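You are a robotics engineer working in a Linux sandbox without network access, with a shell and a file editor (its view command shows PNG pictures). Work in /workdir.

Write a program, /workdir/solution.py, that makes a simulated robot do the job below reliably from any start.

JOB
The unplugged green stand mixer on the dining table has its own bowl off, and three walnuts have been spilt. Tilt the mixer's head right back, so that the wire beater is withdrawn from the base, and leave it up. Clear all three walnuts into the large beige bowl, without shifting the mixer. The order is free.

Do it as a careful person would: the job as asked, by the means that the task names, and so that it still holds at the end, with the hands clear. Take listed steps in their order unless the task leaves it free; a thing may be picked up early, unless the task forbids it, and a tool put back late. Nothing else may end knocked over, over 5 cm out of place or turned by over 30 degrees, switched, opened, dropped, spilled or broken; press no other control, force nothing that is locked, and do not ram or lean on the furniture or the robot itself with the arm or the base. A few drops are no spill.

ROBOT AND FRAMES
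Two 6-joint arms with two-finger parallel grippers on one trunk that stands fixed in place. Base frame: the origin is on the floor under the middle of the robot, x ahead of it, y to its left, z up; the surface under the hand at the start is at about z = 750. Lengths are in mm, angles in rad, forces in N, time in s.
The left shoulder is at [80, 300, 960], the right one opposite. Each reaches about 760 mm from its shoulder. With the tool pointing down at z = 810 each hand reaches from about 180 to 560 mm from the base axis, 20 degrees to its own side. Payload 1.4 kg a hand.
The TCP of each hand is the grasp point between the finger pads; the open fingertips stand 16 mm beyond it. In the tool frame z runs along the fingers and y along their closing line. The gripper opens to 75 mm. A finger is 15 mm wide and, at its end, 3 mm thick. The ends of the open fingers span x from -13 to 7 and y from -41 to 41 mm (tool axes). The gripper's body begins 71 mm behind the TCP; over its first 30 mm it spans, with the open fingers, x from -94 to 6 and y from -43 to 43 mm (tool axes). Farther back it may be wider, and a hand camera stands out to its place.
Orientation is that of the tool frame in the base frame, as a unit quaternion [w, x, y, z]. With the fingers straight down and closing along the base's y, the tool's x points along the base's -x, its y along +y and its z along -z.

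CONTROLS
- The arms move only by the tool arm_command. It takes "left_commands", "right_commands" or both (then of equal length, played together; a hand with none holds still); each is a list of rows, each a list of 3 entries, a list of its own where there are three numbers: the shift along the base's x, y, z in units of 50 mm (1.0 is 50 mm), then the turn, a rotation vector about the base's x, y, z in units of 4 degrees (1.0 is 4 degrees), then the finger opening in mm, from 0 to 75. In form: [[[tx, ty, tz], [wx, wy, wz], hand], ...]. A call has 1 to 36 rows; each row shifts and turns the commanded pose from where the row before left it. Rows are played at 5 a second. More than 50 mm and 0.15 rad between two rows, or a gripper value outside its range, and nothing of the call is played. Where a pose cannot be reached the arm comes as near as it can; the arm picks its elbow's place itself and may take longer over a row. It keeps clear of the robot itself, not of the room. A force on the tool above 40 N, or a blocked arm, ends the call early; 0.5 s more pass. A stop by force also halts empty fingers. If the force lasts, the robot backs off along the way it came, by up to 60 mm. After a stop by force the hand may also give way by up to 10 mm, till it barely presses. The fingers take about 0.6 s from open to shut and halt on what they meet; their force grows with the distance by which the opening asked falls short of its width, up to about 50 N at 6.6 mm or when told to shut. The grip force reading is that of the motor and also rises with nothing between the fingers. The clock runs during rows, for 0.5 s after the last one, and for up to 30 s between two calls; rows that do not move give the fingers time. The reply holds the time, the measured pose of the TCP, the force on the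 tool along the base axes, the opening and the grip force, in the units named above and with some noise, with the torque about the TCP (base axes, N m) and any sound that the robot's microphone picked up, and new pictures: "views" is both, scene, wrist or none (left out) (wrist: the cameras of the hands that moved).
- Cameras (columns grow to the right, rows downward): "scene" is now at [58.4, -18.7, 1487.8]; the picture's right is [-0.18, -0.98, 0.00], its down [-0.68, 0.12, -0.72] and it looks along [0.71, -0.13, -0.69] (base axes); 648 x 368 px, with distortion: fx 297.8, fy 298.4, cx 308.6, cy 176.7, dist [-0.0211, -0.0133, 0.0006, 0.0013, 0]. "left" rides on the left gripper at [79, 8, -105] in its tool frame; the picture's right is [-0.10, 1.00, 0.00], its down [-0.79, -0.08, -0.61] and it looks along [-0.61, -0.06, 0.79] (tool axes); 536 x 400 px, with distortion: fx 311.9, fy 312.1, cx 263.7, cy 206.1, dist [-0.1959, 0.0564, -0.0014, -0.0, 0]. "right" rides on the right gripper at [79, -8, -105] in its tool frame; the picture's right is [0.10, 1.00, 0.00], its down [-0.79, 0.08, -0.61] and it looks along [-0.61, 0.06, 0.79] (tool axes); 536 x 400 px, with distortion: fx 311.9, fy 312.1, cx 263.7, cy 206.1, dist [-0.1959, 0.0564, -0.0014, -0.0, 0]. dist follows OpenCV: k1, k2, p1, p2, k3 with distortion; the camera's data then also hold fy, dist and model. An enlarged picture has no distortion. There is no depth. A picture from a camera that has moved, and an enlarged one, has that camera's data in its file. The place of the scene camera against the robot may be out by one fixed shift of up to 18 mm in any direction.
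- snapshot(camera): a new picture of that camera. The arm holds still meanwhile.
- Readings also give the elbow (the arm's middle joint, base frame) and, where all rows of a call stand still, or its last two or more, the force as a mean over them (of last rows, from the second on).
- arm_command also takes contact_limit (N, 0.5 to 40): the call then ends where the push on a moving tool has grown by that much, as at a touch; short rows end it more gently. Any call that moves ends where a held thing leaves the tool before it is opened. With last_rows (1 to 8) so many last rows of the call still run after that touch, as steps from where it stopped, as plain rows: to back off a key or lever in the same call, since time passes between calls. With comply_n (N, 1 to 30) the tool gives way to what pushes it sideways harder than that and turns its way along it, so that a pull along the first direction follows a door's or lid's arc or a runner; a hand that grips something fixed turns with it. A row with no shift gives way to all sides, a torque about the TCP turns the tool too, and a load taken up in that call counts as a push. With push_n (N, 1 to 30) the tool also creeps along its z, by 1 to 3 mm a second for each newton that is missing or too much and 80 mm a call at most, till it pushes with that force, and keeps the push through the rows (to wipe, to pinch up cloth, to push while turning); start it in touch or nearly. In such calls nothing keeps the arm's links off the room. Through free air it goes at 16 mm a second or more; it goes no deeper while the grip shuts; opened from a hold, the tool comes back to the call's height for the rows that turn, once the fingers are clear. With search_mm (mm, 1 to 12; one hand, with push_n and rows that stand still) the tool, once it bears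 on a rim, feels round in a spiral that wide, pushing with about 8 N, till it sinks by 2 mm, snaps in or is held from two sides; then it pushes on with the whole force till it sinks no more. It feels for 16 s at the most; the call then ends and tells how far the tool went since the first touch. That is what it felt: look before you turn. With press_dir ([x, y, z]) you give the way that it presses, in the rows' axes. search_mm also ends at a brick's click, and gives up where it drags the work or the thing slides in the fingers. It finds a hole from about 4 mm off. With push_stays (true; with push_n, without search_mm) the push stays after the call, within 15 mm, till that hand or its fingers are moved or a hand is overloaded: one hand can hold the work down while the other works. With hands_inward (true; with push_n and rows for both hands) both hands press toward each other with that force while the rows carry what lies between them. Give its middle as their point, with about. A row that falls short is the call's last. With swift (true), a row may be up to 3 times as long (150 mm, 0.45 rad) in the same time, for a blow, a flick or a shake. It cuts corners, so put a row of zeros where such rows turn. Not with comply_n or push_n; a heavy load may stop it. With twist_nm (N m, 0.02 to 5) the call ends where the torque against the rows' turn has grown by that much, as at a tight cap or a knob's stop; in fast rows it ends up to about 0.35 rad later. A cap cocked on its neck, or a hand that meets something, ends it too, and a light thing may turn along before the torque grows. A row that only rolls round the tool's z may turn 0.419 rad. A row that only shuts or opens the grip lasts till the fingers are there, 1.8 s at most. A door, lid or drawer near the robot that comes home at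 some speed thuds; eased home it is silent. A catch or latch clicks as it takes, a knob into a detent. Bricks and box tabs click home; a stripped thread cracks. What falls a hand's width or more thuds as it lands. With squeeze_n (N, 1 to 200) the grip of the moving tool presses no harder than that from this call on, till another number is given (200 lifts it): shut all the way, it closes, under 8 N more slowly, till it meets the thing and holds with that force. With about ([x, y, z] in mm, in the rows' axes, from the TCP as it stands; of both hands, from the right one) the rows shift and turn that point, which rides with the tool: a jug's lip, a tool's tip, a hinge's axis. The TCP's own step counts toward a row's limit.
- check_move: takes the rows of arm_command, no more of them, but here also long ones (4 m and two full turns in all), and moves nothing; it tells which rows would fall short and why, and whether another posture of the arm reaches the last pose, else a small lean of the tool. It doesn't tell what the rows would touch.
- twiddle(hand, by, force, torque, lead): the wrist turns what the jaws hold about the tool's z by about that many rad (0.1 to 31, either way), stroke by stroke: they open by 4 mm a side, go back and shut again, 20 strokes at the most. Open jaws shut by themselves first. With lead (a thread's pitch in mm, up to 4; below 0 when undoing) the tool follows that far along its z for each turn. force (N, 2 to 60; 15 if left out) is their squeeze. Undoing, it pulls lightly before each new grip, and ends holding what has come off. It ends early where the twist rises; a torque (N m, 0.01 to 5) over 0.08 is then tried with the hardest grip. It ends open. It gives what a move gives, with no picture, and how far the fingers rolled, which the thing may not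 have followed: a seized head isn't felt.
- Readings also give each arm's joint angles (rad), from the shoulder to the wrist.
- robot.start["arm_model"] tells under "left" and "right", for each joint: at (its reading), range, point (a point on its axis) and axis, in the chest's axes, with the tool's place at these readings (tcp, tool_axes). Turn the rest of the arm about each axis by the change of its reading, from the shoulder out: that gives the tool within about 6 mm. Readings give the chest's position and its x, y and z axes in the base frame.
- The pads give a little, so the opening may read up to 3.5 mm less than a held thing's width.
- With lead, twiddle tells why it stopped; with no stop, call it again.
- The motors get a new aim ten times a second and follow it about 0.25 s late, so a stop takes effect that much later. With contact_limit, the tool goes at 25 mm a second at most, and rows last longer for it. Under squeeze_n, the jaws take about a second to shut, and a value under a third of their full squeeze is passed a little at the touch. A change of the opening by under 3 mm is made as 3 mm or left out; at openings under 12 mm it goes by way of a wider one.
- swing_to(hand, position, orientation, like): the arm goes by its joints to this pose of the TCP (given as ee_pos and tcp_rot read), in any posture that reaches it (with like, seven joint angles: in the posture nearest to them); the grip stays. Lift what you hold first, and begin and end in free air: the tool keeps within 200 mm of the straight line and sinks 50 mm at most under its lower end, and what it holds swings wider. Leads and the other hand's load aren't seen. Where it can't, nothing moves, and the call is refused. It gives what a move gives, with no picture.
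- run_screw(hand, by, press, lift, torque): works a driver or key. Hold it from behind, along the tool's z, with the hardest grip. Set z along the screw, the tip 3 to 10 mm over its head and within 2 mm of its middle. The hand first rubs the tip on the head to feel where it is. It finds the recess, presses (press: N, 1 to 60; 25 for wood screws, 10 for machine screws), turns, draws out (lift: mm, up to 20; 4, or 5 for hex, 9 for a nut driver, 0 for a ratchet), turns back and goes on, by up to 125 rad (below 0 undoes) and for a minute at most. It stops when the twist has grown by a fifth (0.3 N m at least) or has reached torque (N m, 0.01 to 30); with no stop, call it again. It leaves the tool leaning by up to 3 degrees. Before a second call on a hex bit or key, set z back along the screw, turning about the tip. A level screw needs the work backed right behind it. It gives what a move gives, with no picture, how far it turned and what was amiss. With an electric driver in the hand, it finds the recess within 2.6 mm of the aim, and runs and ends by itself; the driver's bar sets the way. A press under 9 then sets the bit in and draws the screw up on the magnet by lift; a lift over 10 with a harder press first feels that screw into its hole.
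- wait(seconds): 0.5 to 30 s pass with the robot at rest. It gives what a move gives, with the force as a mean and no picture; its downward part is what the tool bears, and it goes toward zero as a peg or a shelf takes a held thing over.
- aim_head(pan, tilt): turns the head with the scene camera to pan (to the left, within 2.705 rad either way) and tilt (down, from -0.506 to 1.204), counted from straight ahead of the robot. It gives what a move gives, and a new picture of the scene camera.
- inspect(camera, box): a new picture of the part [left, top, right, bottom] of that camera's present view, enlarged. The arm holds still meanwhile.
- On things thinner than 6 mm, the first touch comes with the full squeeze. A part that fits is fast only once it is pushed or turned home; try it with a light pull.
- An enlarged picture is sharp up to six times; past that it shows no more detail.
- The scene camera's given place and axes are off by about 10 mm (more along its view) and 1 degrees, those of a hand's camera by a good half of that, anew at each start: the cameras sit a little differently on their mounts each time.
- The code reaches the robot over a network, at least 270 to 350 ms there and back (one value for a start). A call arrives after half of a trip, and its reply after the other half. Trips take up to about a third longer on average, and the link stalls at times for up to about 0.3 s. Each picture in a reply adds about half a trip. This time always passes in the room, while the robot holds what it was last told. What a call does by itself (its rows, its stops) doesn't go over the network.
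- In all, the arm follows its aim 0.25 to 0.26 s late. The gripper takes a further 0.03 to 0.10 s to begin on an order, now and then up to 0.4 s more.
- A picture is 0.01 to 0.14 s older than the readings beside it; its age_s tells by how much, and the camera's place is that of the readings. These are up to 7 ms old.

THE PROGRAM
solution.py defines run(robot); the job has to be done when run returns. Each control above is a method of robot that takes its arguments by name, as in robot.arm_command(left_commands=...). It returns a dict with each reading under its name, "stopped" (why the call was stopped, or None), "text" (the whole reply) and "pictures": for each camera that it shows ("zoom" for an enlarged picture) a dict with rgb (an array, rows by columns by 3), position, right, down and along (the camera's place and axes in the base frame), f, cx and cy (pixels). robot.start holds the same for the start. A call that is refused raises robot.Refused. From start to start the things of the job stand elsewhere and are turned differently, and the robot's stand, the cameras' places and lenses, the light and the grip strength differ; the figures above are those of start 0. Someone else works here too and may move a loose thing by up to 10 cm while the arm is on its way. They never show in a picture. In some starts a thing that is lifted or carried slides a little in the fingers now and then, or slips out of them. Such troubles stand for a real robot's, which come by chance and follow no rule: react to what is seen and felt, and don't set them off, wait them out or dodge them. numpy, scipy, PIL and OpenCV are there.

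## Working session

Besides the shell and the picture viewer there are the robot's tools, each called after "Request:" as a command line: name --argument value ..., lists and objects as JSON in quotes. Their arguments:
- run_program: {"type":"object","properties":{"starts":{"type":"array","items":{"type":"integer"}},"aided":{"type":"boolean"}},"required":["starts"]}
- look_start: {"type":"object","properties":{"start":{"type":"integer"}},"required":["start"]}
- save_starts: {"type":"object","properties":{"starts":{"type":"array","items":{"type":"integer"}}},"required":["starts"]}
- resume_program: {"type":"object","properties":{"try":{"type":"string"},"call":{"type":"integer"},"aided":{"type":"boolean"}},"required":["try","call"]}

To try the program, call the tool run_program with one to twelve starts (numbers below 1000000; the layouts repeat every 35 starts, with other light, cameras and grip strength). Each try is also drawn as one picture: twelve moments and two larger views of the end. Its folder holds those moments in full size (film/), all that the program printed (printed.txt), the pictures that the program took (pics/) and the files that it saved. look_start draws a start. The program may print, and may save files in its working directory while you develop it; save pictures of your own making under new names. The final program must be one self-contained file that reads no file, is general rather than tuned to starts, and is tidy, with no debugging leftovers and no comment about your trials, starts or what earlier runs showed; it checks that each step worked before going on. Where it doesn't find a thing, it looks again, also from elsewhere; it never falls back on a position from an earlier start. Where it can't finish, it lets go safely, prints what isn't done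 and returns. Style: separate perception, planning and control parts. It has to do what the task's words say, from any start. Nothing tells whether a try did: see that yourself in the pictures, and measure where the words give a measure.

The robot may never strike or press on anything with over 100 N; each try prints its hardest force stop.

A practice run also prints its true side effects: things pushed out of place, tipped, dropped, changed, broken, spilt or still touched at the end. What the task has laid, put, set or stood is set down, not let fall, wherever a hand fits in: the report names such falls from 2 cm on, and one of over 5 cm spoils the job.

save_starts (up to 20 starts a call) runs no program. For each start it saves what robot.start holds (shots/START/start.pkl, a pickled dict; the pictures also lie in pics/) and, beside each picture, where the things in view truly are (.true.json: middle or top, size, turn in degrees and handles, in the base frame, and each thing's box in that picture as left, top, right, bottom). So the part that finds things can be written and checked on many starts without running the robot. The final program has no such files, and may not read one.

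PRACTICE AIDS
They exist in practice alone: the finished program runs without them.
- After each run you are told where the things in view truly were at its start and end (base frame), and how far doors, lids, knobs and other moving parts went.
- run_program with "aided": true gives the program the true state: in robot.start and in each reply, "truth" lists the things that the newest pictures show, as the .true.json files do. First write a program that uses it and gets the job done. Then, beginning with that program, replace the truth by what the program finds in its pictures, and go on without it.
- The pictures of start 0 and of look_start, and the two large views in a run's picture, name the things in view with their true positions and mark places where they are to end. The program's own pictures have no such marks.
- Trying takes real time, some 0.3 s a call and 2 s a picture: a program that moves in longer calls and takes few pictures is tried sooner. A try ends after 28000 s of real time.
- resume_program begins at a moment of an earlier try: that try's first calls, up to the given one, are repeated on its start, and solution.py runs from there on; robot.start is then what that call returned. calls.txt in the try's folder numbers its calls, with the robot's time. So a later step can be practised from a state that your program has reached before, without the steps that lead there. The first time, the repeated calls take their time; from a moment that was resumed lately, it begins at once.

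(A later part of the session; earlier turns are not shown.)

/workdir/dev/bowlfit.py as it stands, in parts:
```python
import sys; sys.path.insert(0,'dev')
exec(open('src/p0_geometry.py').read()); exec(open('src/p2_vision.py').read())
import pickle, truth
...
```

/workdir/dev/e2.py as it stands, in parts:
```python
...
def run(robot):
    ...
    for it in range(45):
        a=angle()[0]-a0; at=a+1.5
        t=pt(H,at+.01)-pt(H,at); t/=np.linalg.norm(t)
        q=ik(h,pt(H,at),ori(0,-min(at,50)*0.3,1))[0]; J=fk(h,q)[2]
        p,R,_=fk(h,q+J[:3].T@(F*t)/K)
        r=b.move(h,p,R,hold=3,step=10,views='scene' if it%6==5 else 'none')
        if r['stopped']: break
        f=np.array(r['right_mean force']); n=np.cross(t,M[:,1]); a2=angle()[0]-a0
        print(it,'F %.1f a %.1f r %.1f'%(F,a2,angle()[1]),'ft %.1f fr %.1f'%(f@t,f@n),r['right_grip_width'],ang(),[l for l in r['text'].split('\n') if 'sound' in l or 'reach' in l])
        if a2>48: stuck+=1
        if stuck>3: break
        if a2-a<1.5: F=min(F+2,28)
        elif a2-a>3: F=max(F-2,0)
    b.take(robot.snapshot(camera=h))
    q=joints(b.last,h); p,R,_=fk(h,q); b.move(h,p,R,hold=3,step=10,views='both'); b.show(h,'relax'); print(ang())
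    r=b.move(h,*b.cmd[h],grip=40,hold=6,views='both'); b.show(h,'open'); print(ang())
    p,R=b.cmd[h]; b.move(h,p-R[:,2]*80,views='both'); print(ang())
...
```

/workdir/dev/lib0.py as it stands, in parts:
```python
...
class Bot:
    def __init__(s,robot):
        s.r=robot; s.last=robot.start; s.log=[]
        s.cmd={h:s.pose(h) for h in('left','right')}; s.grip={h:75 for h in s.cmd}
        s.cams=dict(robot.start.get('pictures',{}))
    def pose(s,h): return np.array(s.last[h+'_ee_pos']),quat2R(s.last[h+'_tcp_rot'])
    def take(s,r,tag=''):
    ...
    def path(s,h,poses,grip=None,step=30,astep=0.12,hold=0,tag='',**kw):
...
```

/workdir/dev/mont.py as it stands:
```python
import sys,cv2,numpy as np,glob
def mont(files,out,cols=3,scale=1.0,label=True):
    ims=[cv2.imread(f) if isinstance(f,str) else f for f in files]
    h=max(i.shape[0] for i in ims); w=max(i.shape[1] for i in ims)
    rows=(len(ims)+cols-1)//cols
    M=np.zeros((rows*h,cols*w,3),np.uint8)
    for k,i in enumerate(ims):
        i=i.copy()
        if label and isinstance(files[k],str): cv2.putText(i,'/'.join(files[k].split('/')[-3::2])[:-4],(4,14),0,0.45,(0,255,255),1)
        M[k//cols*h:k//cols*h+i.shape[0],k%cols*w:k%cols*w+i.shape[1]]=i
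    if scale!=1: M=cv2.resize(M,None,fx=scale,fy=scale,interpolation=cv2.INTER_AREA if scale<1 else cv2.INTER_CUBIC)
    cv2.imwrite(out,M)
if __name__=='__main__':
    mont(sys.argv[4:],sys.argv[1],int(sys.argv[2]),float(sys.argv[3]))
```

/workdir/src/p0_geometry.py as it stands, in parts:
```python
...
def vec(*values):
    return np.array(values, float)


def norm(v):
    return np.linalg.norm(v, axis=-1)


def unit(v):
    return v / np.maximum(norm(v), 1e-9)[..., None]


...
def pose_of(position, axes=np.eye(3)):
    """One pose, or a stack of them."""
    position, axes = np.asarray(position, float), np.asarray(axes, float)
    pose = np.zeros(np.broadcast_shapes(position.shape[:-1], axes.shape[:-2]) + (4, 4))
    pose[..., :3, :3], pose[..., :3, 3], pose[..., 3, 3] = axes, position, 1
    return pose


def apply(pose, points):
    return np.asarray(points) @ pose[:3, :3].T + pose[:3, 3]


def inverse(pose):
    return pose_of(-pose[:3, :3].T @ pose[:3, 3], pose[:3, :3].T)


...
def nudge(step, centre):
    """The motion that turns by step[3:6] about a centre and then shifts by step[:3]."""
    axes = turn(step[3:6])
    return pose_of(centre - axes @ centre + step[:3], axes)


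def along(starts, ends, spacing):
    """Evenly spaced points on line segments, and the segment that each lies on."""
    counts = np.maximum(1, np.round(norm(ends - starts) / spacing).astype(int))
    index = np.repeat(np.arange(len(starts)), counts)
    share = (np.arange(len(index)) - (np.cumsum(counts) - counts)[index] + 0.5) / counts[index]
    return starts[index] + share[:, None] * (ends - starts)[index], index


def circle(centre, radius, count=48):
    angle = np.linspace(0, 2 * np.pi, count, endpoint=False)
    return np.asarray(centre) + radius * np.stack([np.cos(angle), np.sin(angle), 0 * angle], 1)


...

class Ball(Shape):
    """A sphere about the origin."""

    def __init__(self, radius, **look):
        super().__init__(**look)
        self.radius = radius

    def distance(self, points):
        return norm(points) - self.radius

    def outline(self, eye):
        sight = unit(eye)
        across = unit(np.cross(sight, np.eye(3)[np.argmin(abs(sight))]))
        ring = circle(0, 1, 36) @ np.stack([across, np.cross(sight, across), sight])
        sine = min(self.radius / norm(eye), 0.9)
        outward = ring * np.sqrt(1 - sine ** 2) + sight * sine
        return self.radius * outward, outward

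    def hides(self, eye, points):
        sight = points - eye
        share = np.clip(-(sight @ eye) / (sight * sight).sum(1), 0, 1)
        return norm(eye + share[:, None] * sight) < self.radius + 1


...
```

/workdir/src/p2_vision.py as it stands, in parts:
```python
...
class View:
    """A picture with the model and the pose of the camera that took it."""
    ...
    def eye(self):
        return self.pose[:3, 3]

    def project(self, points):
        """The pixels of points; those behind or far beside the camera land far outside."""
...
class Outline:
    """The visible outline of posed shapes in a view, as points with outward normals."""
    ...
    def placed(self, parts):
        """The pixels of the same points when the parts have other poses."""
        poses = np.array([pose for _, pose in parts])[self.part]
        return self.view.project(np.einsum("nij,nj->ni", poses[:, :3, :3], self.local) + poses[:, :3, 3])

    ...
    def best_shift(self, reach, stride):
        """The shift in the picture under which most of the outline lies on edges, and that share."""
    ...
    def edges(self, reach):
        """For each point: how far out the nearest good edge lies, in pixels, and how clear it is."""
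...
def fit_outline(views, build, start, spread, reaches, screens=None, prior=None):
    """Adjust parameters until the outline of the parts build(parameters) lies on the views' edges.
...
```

View /tmp/m.png

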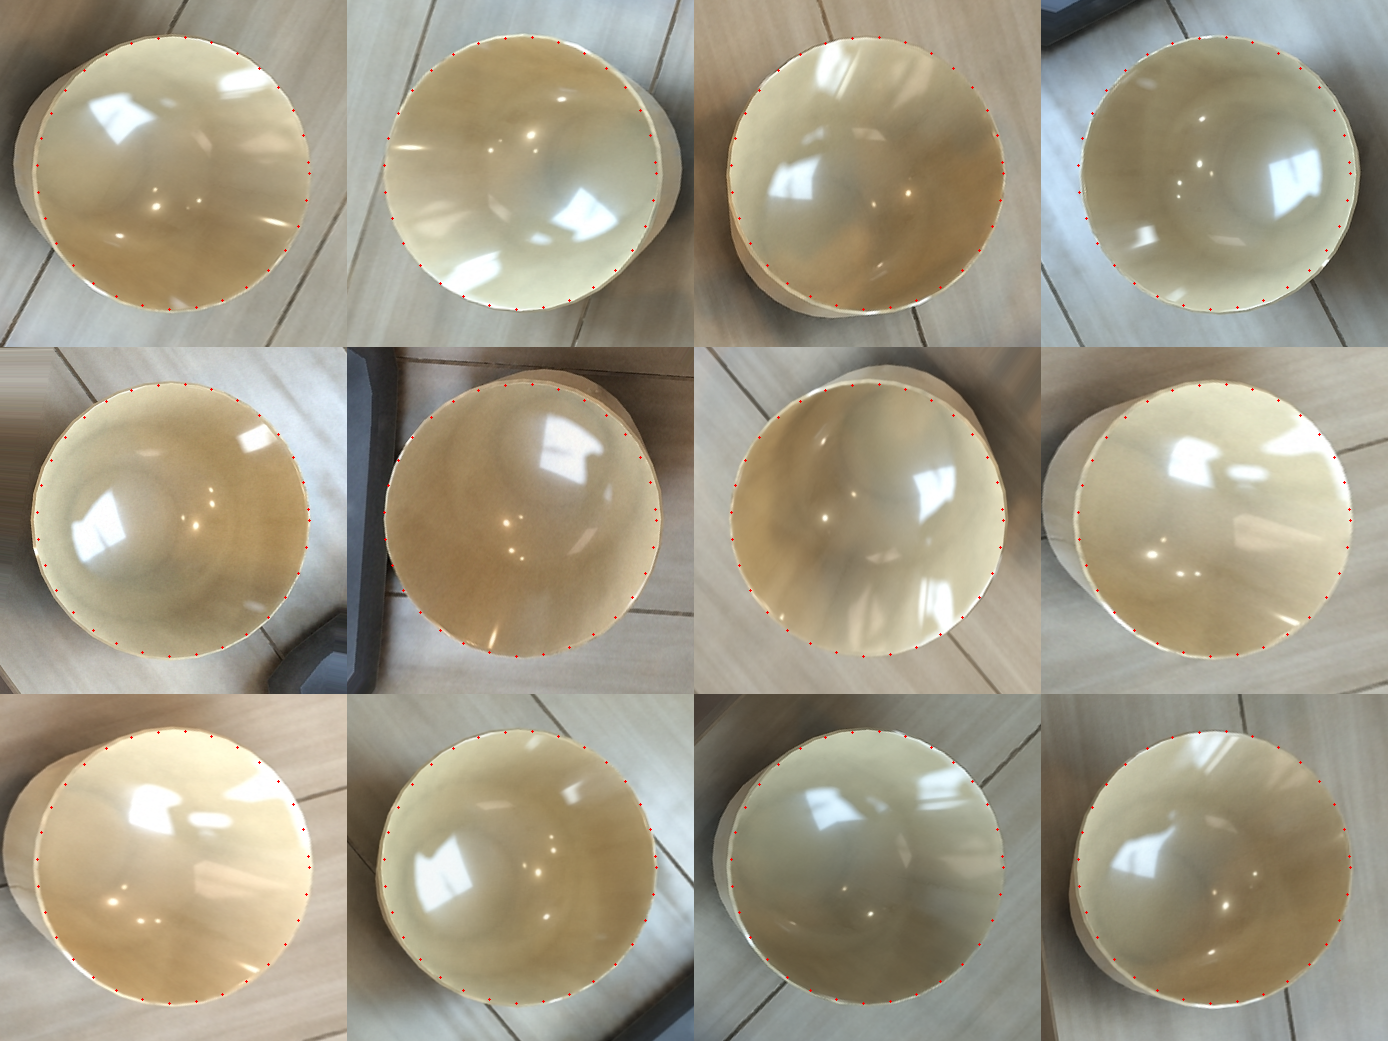

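```bash
cd /workdir && python3 - <<'E'
s=open('src/p0_geometry.py').read()
s=s.replace('''class Ball(Shape):''','''class Edge(Wire):
    """A chain of sharp edges that is seen to run anticlockwise round a thing."""

    def __init__(self, chain, **look):
        super().__init__(chain, 0.0, **look)

    def outline(self, eye):
        points, index = along(self.starts, self.ends, self.spacing)
        return points, unit(np.cross(points - eye, (self.ends - self.starts)[index]))


class Ball(Shape):''')
open('src/p0_geometry.py','w').write(s)
E
cat > dev/fingerfit.py <<'E'
import sys; sys.path.insert(0,'dev')
exec(open('src/p0_geometry.py').read()); exec(open('src/p2_vision.py').read())
import pickle
from mont import mont
np.set_printoptions(suppress=True,linewidth=200,precision=1)
def tool_of(r,h): q=r[h+'_tcp_rot']; return pose_of(r[h+'_ee_pos'],Rotation.from_quat([*q[1:],q[0]]).as_matrix())
CH=np.array([(-55,0,-42),(-33,0,-20),(-21,0,-3),(-13,0,14),(7,0,16),(7,3,16),(8,6,0),(8,13,-20),(8,24,-40),(8,36,-62)],float)
def shapes(ch,w):
    a=ch+[0,w/2,0]; b=a*[1,-1,1]
    return [(Edge(a[::-1],contrast='dark',spacing=3),np.eye(4)),(Edge(b,contrast='dark',spacing=3),np.eye(4))]
V=[]
for s in range(40):
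    st=pickle.load(open(f'shots/{s}/start.pkl','rb'))
    for h in('left','right'): V.append([View(st['pictures'][h],inverse(tool_of(st,h))),st[h+'_grip_width'],np.zeros(6)])
sp=vec(5,5,5,.012,.012,.012)
bld=lambda P,v:(lambda x:[(p,nudge(x,v.eye)) for p,t in P])
def fitall(first):
  for r in V:
    v,w,x=r; P=shapes(CH,w)
    if first:
        sh,sc=Outline(v,P).best_shift(30,3); x=np.r_[v.pose[:3,:3]@vec(*sh,0)*110/v.focal[0],0,0,0]
    r[2],sup=fit_outline([v],bld(P,v),x,sp,[12,8,6,4,3] if first else [4,3],prior=np.zeros(6)); r[3:]=[sup]; del r[3]; S.append(sup)
S=[]; fitall(1); print(np.round(S,2))
free=[(i,k) for i in range(len(CH)) for k in range(3) if not(i<5 and k==1)]
for it in range(6):
    H=np.eye(len(free))/2**2; g=np.zeros(len(free))
    for v,w,x in V:
        P=shapes(CH,w); parts=bld(P,v)(x); o=Outline(v,parts); off,cl=o.edges(4)
        Jx=np.stack([((o.placed(bld(P,v)(x+1e-3*sp*np.eye(6)[k]))-o.pixels)*o.normals).sum(1)*1e3 for k in range(6)],1)
        loc=o.local.copy(); loc[:,1]=abs(loc[:,1])-w/2; run=CH[1:]-CH[:-1]; d=loc[:,None]-CH[:-1]; t=np.clip((d*run).sum(-1)/(run*run).sum(-1),0,1); seg=norm(d-t[...,None]*run).argmin(1); t=t[np.arange(len(t)),seg]
        Js=[]
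        for i,k in free:
            wt=(seg==i)*(1-t)+(seg==i-1)*t; dl=np.zeros_like(loc); dl[:,k]=wt*(np.sign(o.local[:,1]) if k==1 else 1)*.01
            Js.append(((v.project(apply(parts[0][1],o.local+dl))-o.pixels)*o.normals).sum(1)*100)
        Js=np.stack(Js,1); W=.3*cl/(1+(off/2)**2)**2
        A=Jx.T@(W[:,None]*Jx)+np.eye(6); B=Jx.T@(W[:,None]*Js); bx=Jx.T@(W*off)-x/sp
        H+=Js.T@(W[:,None]*Js)-B.T@np.linalg.solve(A,B); g+=Js.T@(W*off)-B.T@np.linalg.solve(A,bx)
    d=np.linalg.solve(H,g)
    for (i,k),dd in zip(free,d): CH[i,k]+=dd
    S=[]; fitall(0); print(np.mean(S),np.min(S))
print(CH.round(1).tolist()); Xs=np.array([r[2] for r in V])*[1,1,1,57,57,57]; print(Xs.mean(0),Xs.std(0),Xs[::2].mean(0),Xs[1::2].mean(0)); print(np.round(S,2)*100)
def draw(v,parts):
    im=cv2.resize(v.rgb[:,:,::-1],None,fx=1.5,fy=1.5,interpolation=cv2.INTER_CUBIC); o=Outline(v,parts); off,cl=o.edges(3)
    for p,n,f,c in zip(o.pixels,o.normals,off,cl):
        cv2.circle(im,tuple(int(a) for a in((p+.5)*1.5-.5)*4),5,(0,255,0) if c>.3 and abs(f)<1.2 else (0,0,255),-1,shift=2)
    return im[200:]
mont([draw(V[i][0],bld(shapes(CH,V[i][1]),V[i][0])(V[i][2])) for i in [0,5,*np.argsort(S)[:4]]],'/tmp/m.png',2)
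E
python3 dev/fingerfit.py
```

```text
[0.6 0.5 0.6 0.6 0.6 0.6 0.6 0.6 0.6 0.4 0.3 0.5 0.5 0.6 0.6 0.6 0.6 0.7 0.6 0.6 0.6 0.7 0.6 0.5 0.3 0.6 0.6 0.5 0.6 0.4 0.2 0.6 0.6 0.6 0.6 0.6 0.6 0.6 0.6 0.6 0.6 0.6 0.6 0.3 0.6 0.4 0.6 0.6 0.6
 0.6 0.6 0.4 0.6 0.6 0.3 0.6 0.6 0.6 0.6 0.5 0.5 0.6 0.6 0.6 0.6 0.5 0.6 0.3 0.5 0.5 0.6 0.4 0.6 0.3 0.6 0.2 0.6 0.6 0.6 0.5]
0.6344888625587484 0.06956521739130435
0.7393129502760675 0.05263157894736842
0.7461622380356975 0.03389830508474576
0.7497777787436938 0.025423728813559324
0.7548285718914028 0.05084745762711865
0.7521591984465548 0.09482758620689655
[[-49.3, 0.0, -46.9], [-35.7, 0.0, -26.6], [-20.7, 0.0, -2.9], [-10.8, 0.0, 10.1], [-0.3, 0.0, 16.8], [6.5, 2.5, 8.7], [8.0, 5.5, -15.7], [9.2, 9.1, -27.1], [11.2, 19.6, -57.8], [5.4, 33.2, -63.3]]
[ 0.2 -0.1 -0.   0.1 -0.   0.1] [4.2 3.2 4.5 0.3 0.3 0.2] [ 0.3  0.6 -0.6  0.2 -0.  -0. ] [ 0.1 -0.9  0.5 -0.1 -0.   0.2]
[81. 65. 84. 78. 84. 83. 81. 78. 80. 69. 52. 77. 83. 77. 83. 78. 82. 82. 81. 82. 82. 84. 80. 80. 45. 78. 81. 76. 82. 72. 49. 80. 82. 80. 78. 79. 84. 80. 79. 84. 85. 84. 85. 48. 82. 83. 80. 83. 83.
 78. 80. 86. 80. 81. 29. 79. 80. 81. 82. 74. 81. 43. 83. 84. 82. 67. 76. 45. 83. 74. 80. 44. 80. 45. 83.  9. 81. 81. 84. 74.]
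```

View /tmp/m.png

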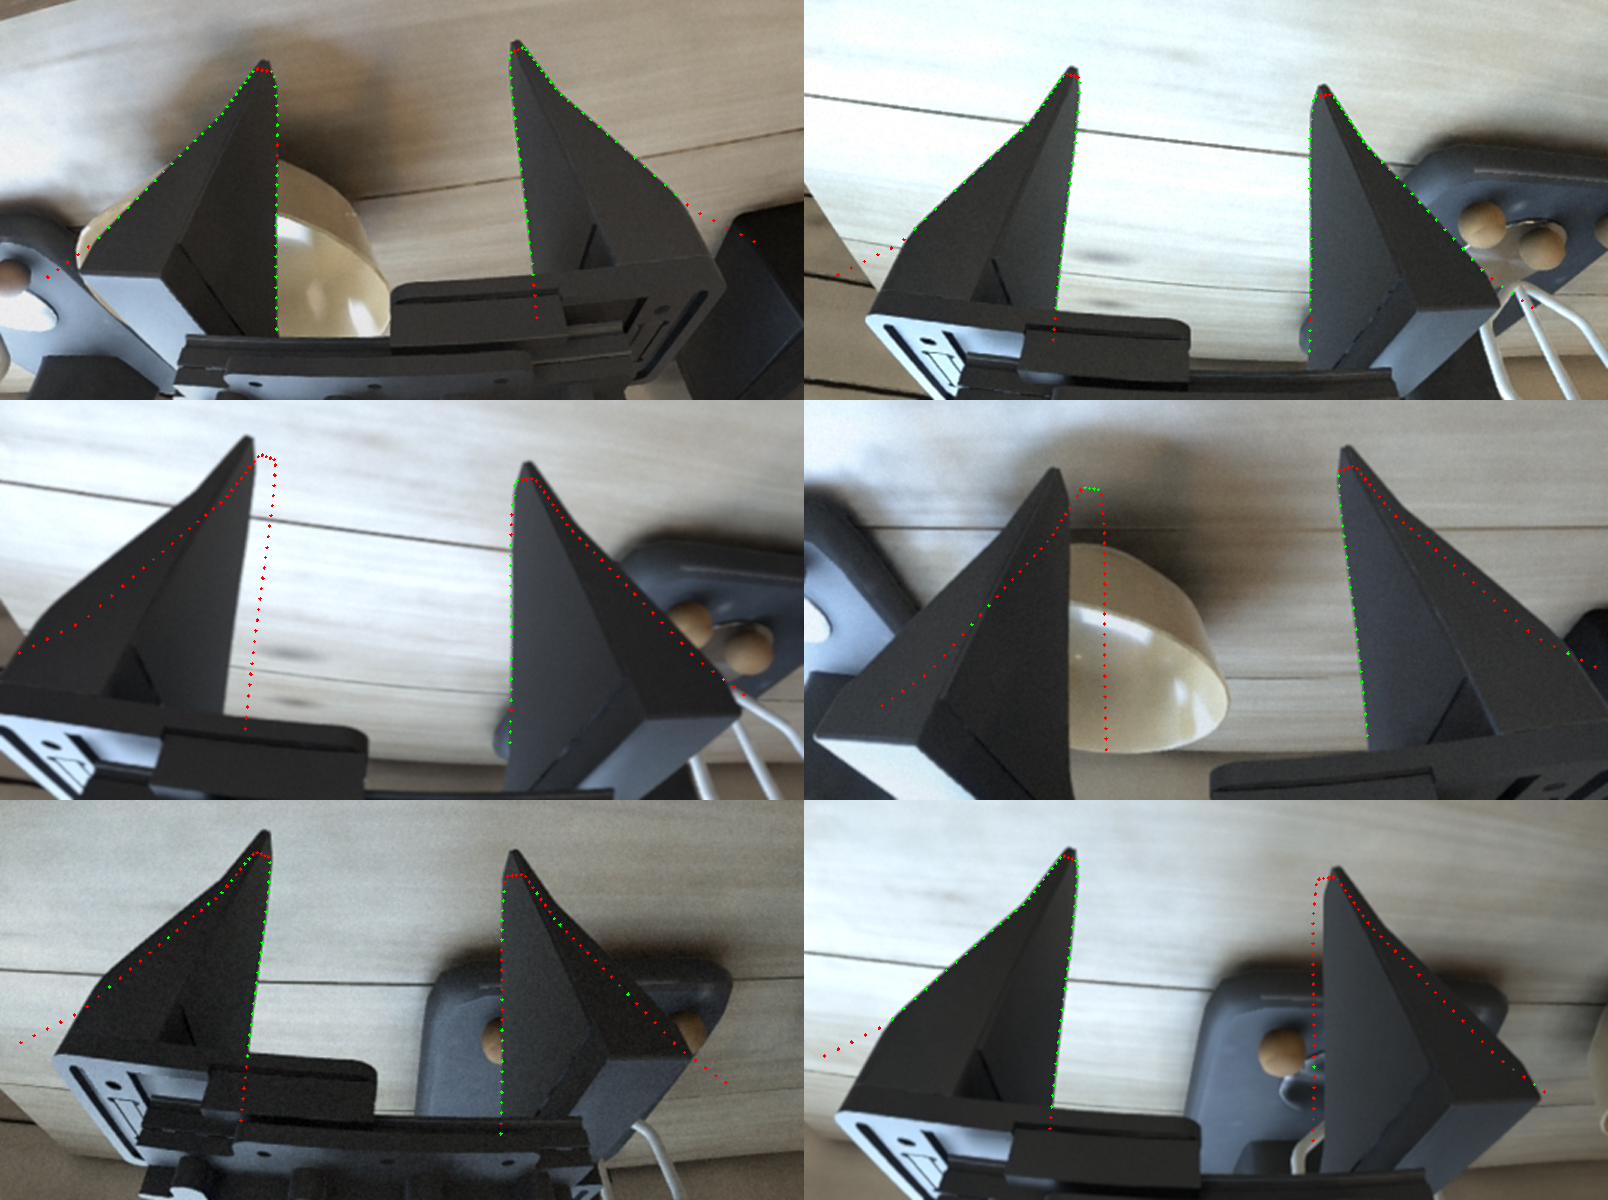

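```bash
cd /workdir && python3 - <<'E'
s=open('dev/fingerfit.py').read()
s=s.replace("CH=np.array([(-55,0,-42),(-33,0,-20),(-21,0,-3),(-13,0,14),(7,0,16),(7,3,16),(8,6,0),(8,13,-20),(8,24,-40),(8,36,-62)],float)",
"CH=np.array([(-46,0,-33),(-33,0,-20),(-21,0,-3),(-13,0,14),(3,0,16),(7,.5,15),(7,2.5,15),(8,3.5,0),(8,5,-14),(8,12,-32),(8,20,-50)],float)")
s=s.replace("""        sh,sc=Outline(v,P).best_shift(30,3); x=np.r_[v.pose[:3,:3]@vec(*sh,0)*110/v.focal[0],0,0,0]
    r[2],sup=fit_outline([v],bld(P,v),x,sp,[12,8,6,4,3] if first else [4,3],prior=np.zeros(6)); r[3:]=[sup]; del r[3]; S.append(sup)""",
"""        c=[]
        for dz in(-16,-8,0,8,16):
            x=np.r_[v.pose[:3,2]*dz,0,0,0]
            sh,sc=Outline(v,bld(P,v)(x)).best_shift(36,4); x[:3]+=v.pose[:3,:3]@vec(*sh,0)*110/v.focal[0]
            c.append(fit_outline([v],bld(P,v),x,sp,[14,10,6,4,3],prior=np.zeros(6)))
        x=max(c,key=lambda a:a[1])[0]
    r[2],sup=fit_outline([v],bld(P,v),x,sp,[6,4,3],prior=np.zeros(6)); S.append(sup)""")
s=s.replace("if not(i<5 and k==1)]","if (i<4 and k==0) or (i>4 and k==1) or (i==4 and k==0)]").replace("edges(4)","edges(6)").replace("fitall(0); print","fitall(it==2); print")
open('dev/fingerfit.py','w').write(s)
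E
python3 dev/fingerfit.py
```

```text
[0.9 0.7 0.8 0.8 0.8 0.9 0.9 0.8 0.8 0.7 0.8 0.8 0.8 0.8 0.8 0.8 0.8 0.8 0.8 0.7 0.8 0.8 0.8 0.9 0.5 0.8 0.8 0.7 0.9 0.6 0.8 0.8 0.8 0.7 0.8 0.8 0.9 0.8 0.8 0.9 0.8 0.8 0.8 0.7 0.8 0.6 0.8 0.9 0.8
 0.8 0.8 0.8 0.8 0.8 0.5 0.8 0.8 0.8 0.8 0.8 0.9 0.8 0.8 0.8 0.8 0.7 0.7 0.5 0.8 0.7 0.8 0.7 0.9 0.7 0.9 0.8 0.8 0.8 0.8 0.8]
0.9397959183673468 0.5
0.9456117021276598 0.5
0.95390625 0.5625
0.953515625 0.5416666666666666
0.953515625 0.5416666666666666
0.9530585106382979 0.5425531914893617
[[-39.3, 0.0, -33.0], [-30.7, 0.0, -20.0], [-20.1, 0.0, -3.0], [-6.2, 0.0, 14.0], [-2.3, 0.0, 16.0], [7.0, -0.1, 15.0], [7.0, 2.2, 15.0], [8.0, 4.0, 0.0], [8.0, 6.6, -14.0], [8.0, 14.3, -32.0], [8.0, 21.7, -50.0]]
[-0.3 -0.2 -1.5  0.1 -0.1  0.1] [4.9 3.2 5.5 0.3 0.3 0.2] [-0.3  0.2 -2.  -0.  -0.1 -0. ] [-0.3 -0.6 -1.1  0.1 -0.1  0.2]
[ 98.  83. 100.  94. 100. 100. 100.  93.  99.  87.  98.  89.  98.  94. 100.  94. 100. 100.  98.  96.  98.  99. 100.  93.  98.  95. 100.  93. 100.  87. 100.  97.  99.  94.  98.  93. 100.  99.  97.
 100. 100. 100.  96.  93.  97.  96.  97. 100.  99.  94.  97. 100.  97. 100.  54.  95.  98.  98.  96.  94.  98.  90.  99. 100.  99.  85.  90.  61.  99.  90.  98.  83.  99.  95. 100. 100. 100.  95.
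  99.  90.]
```

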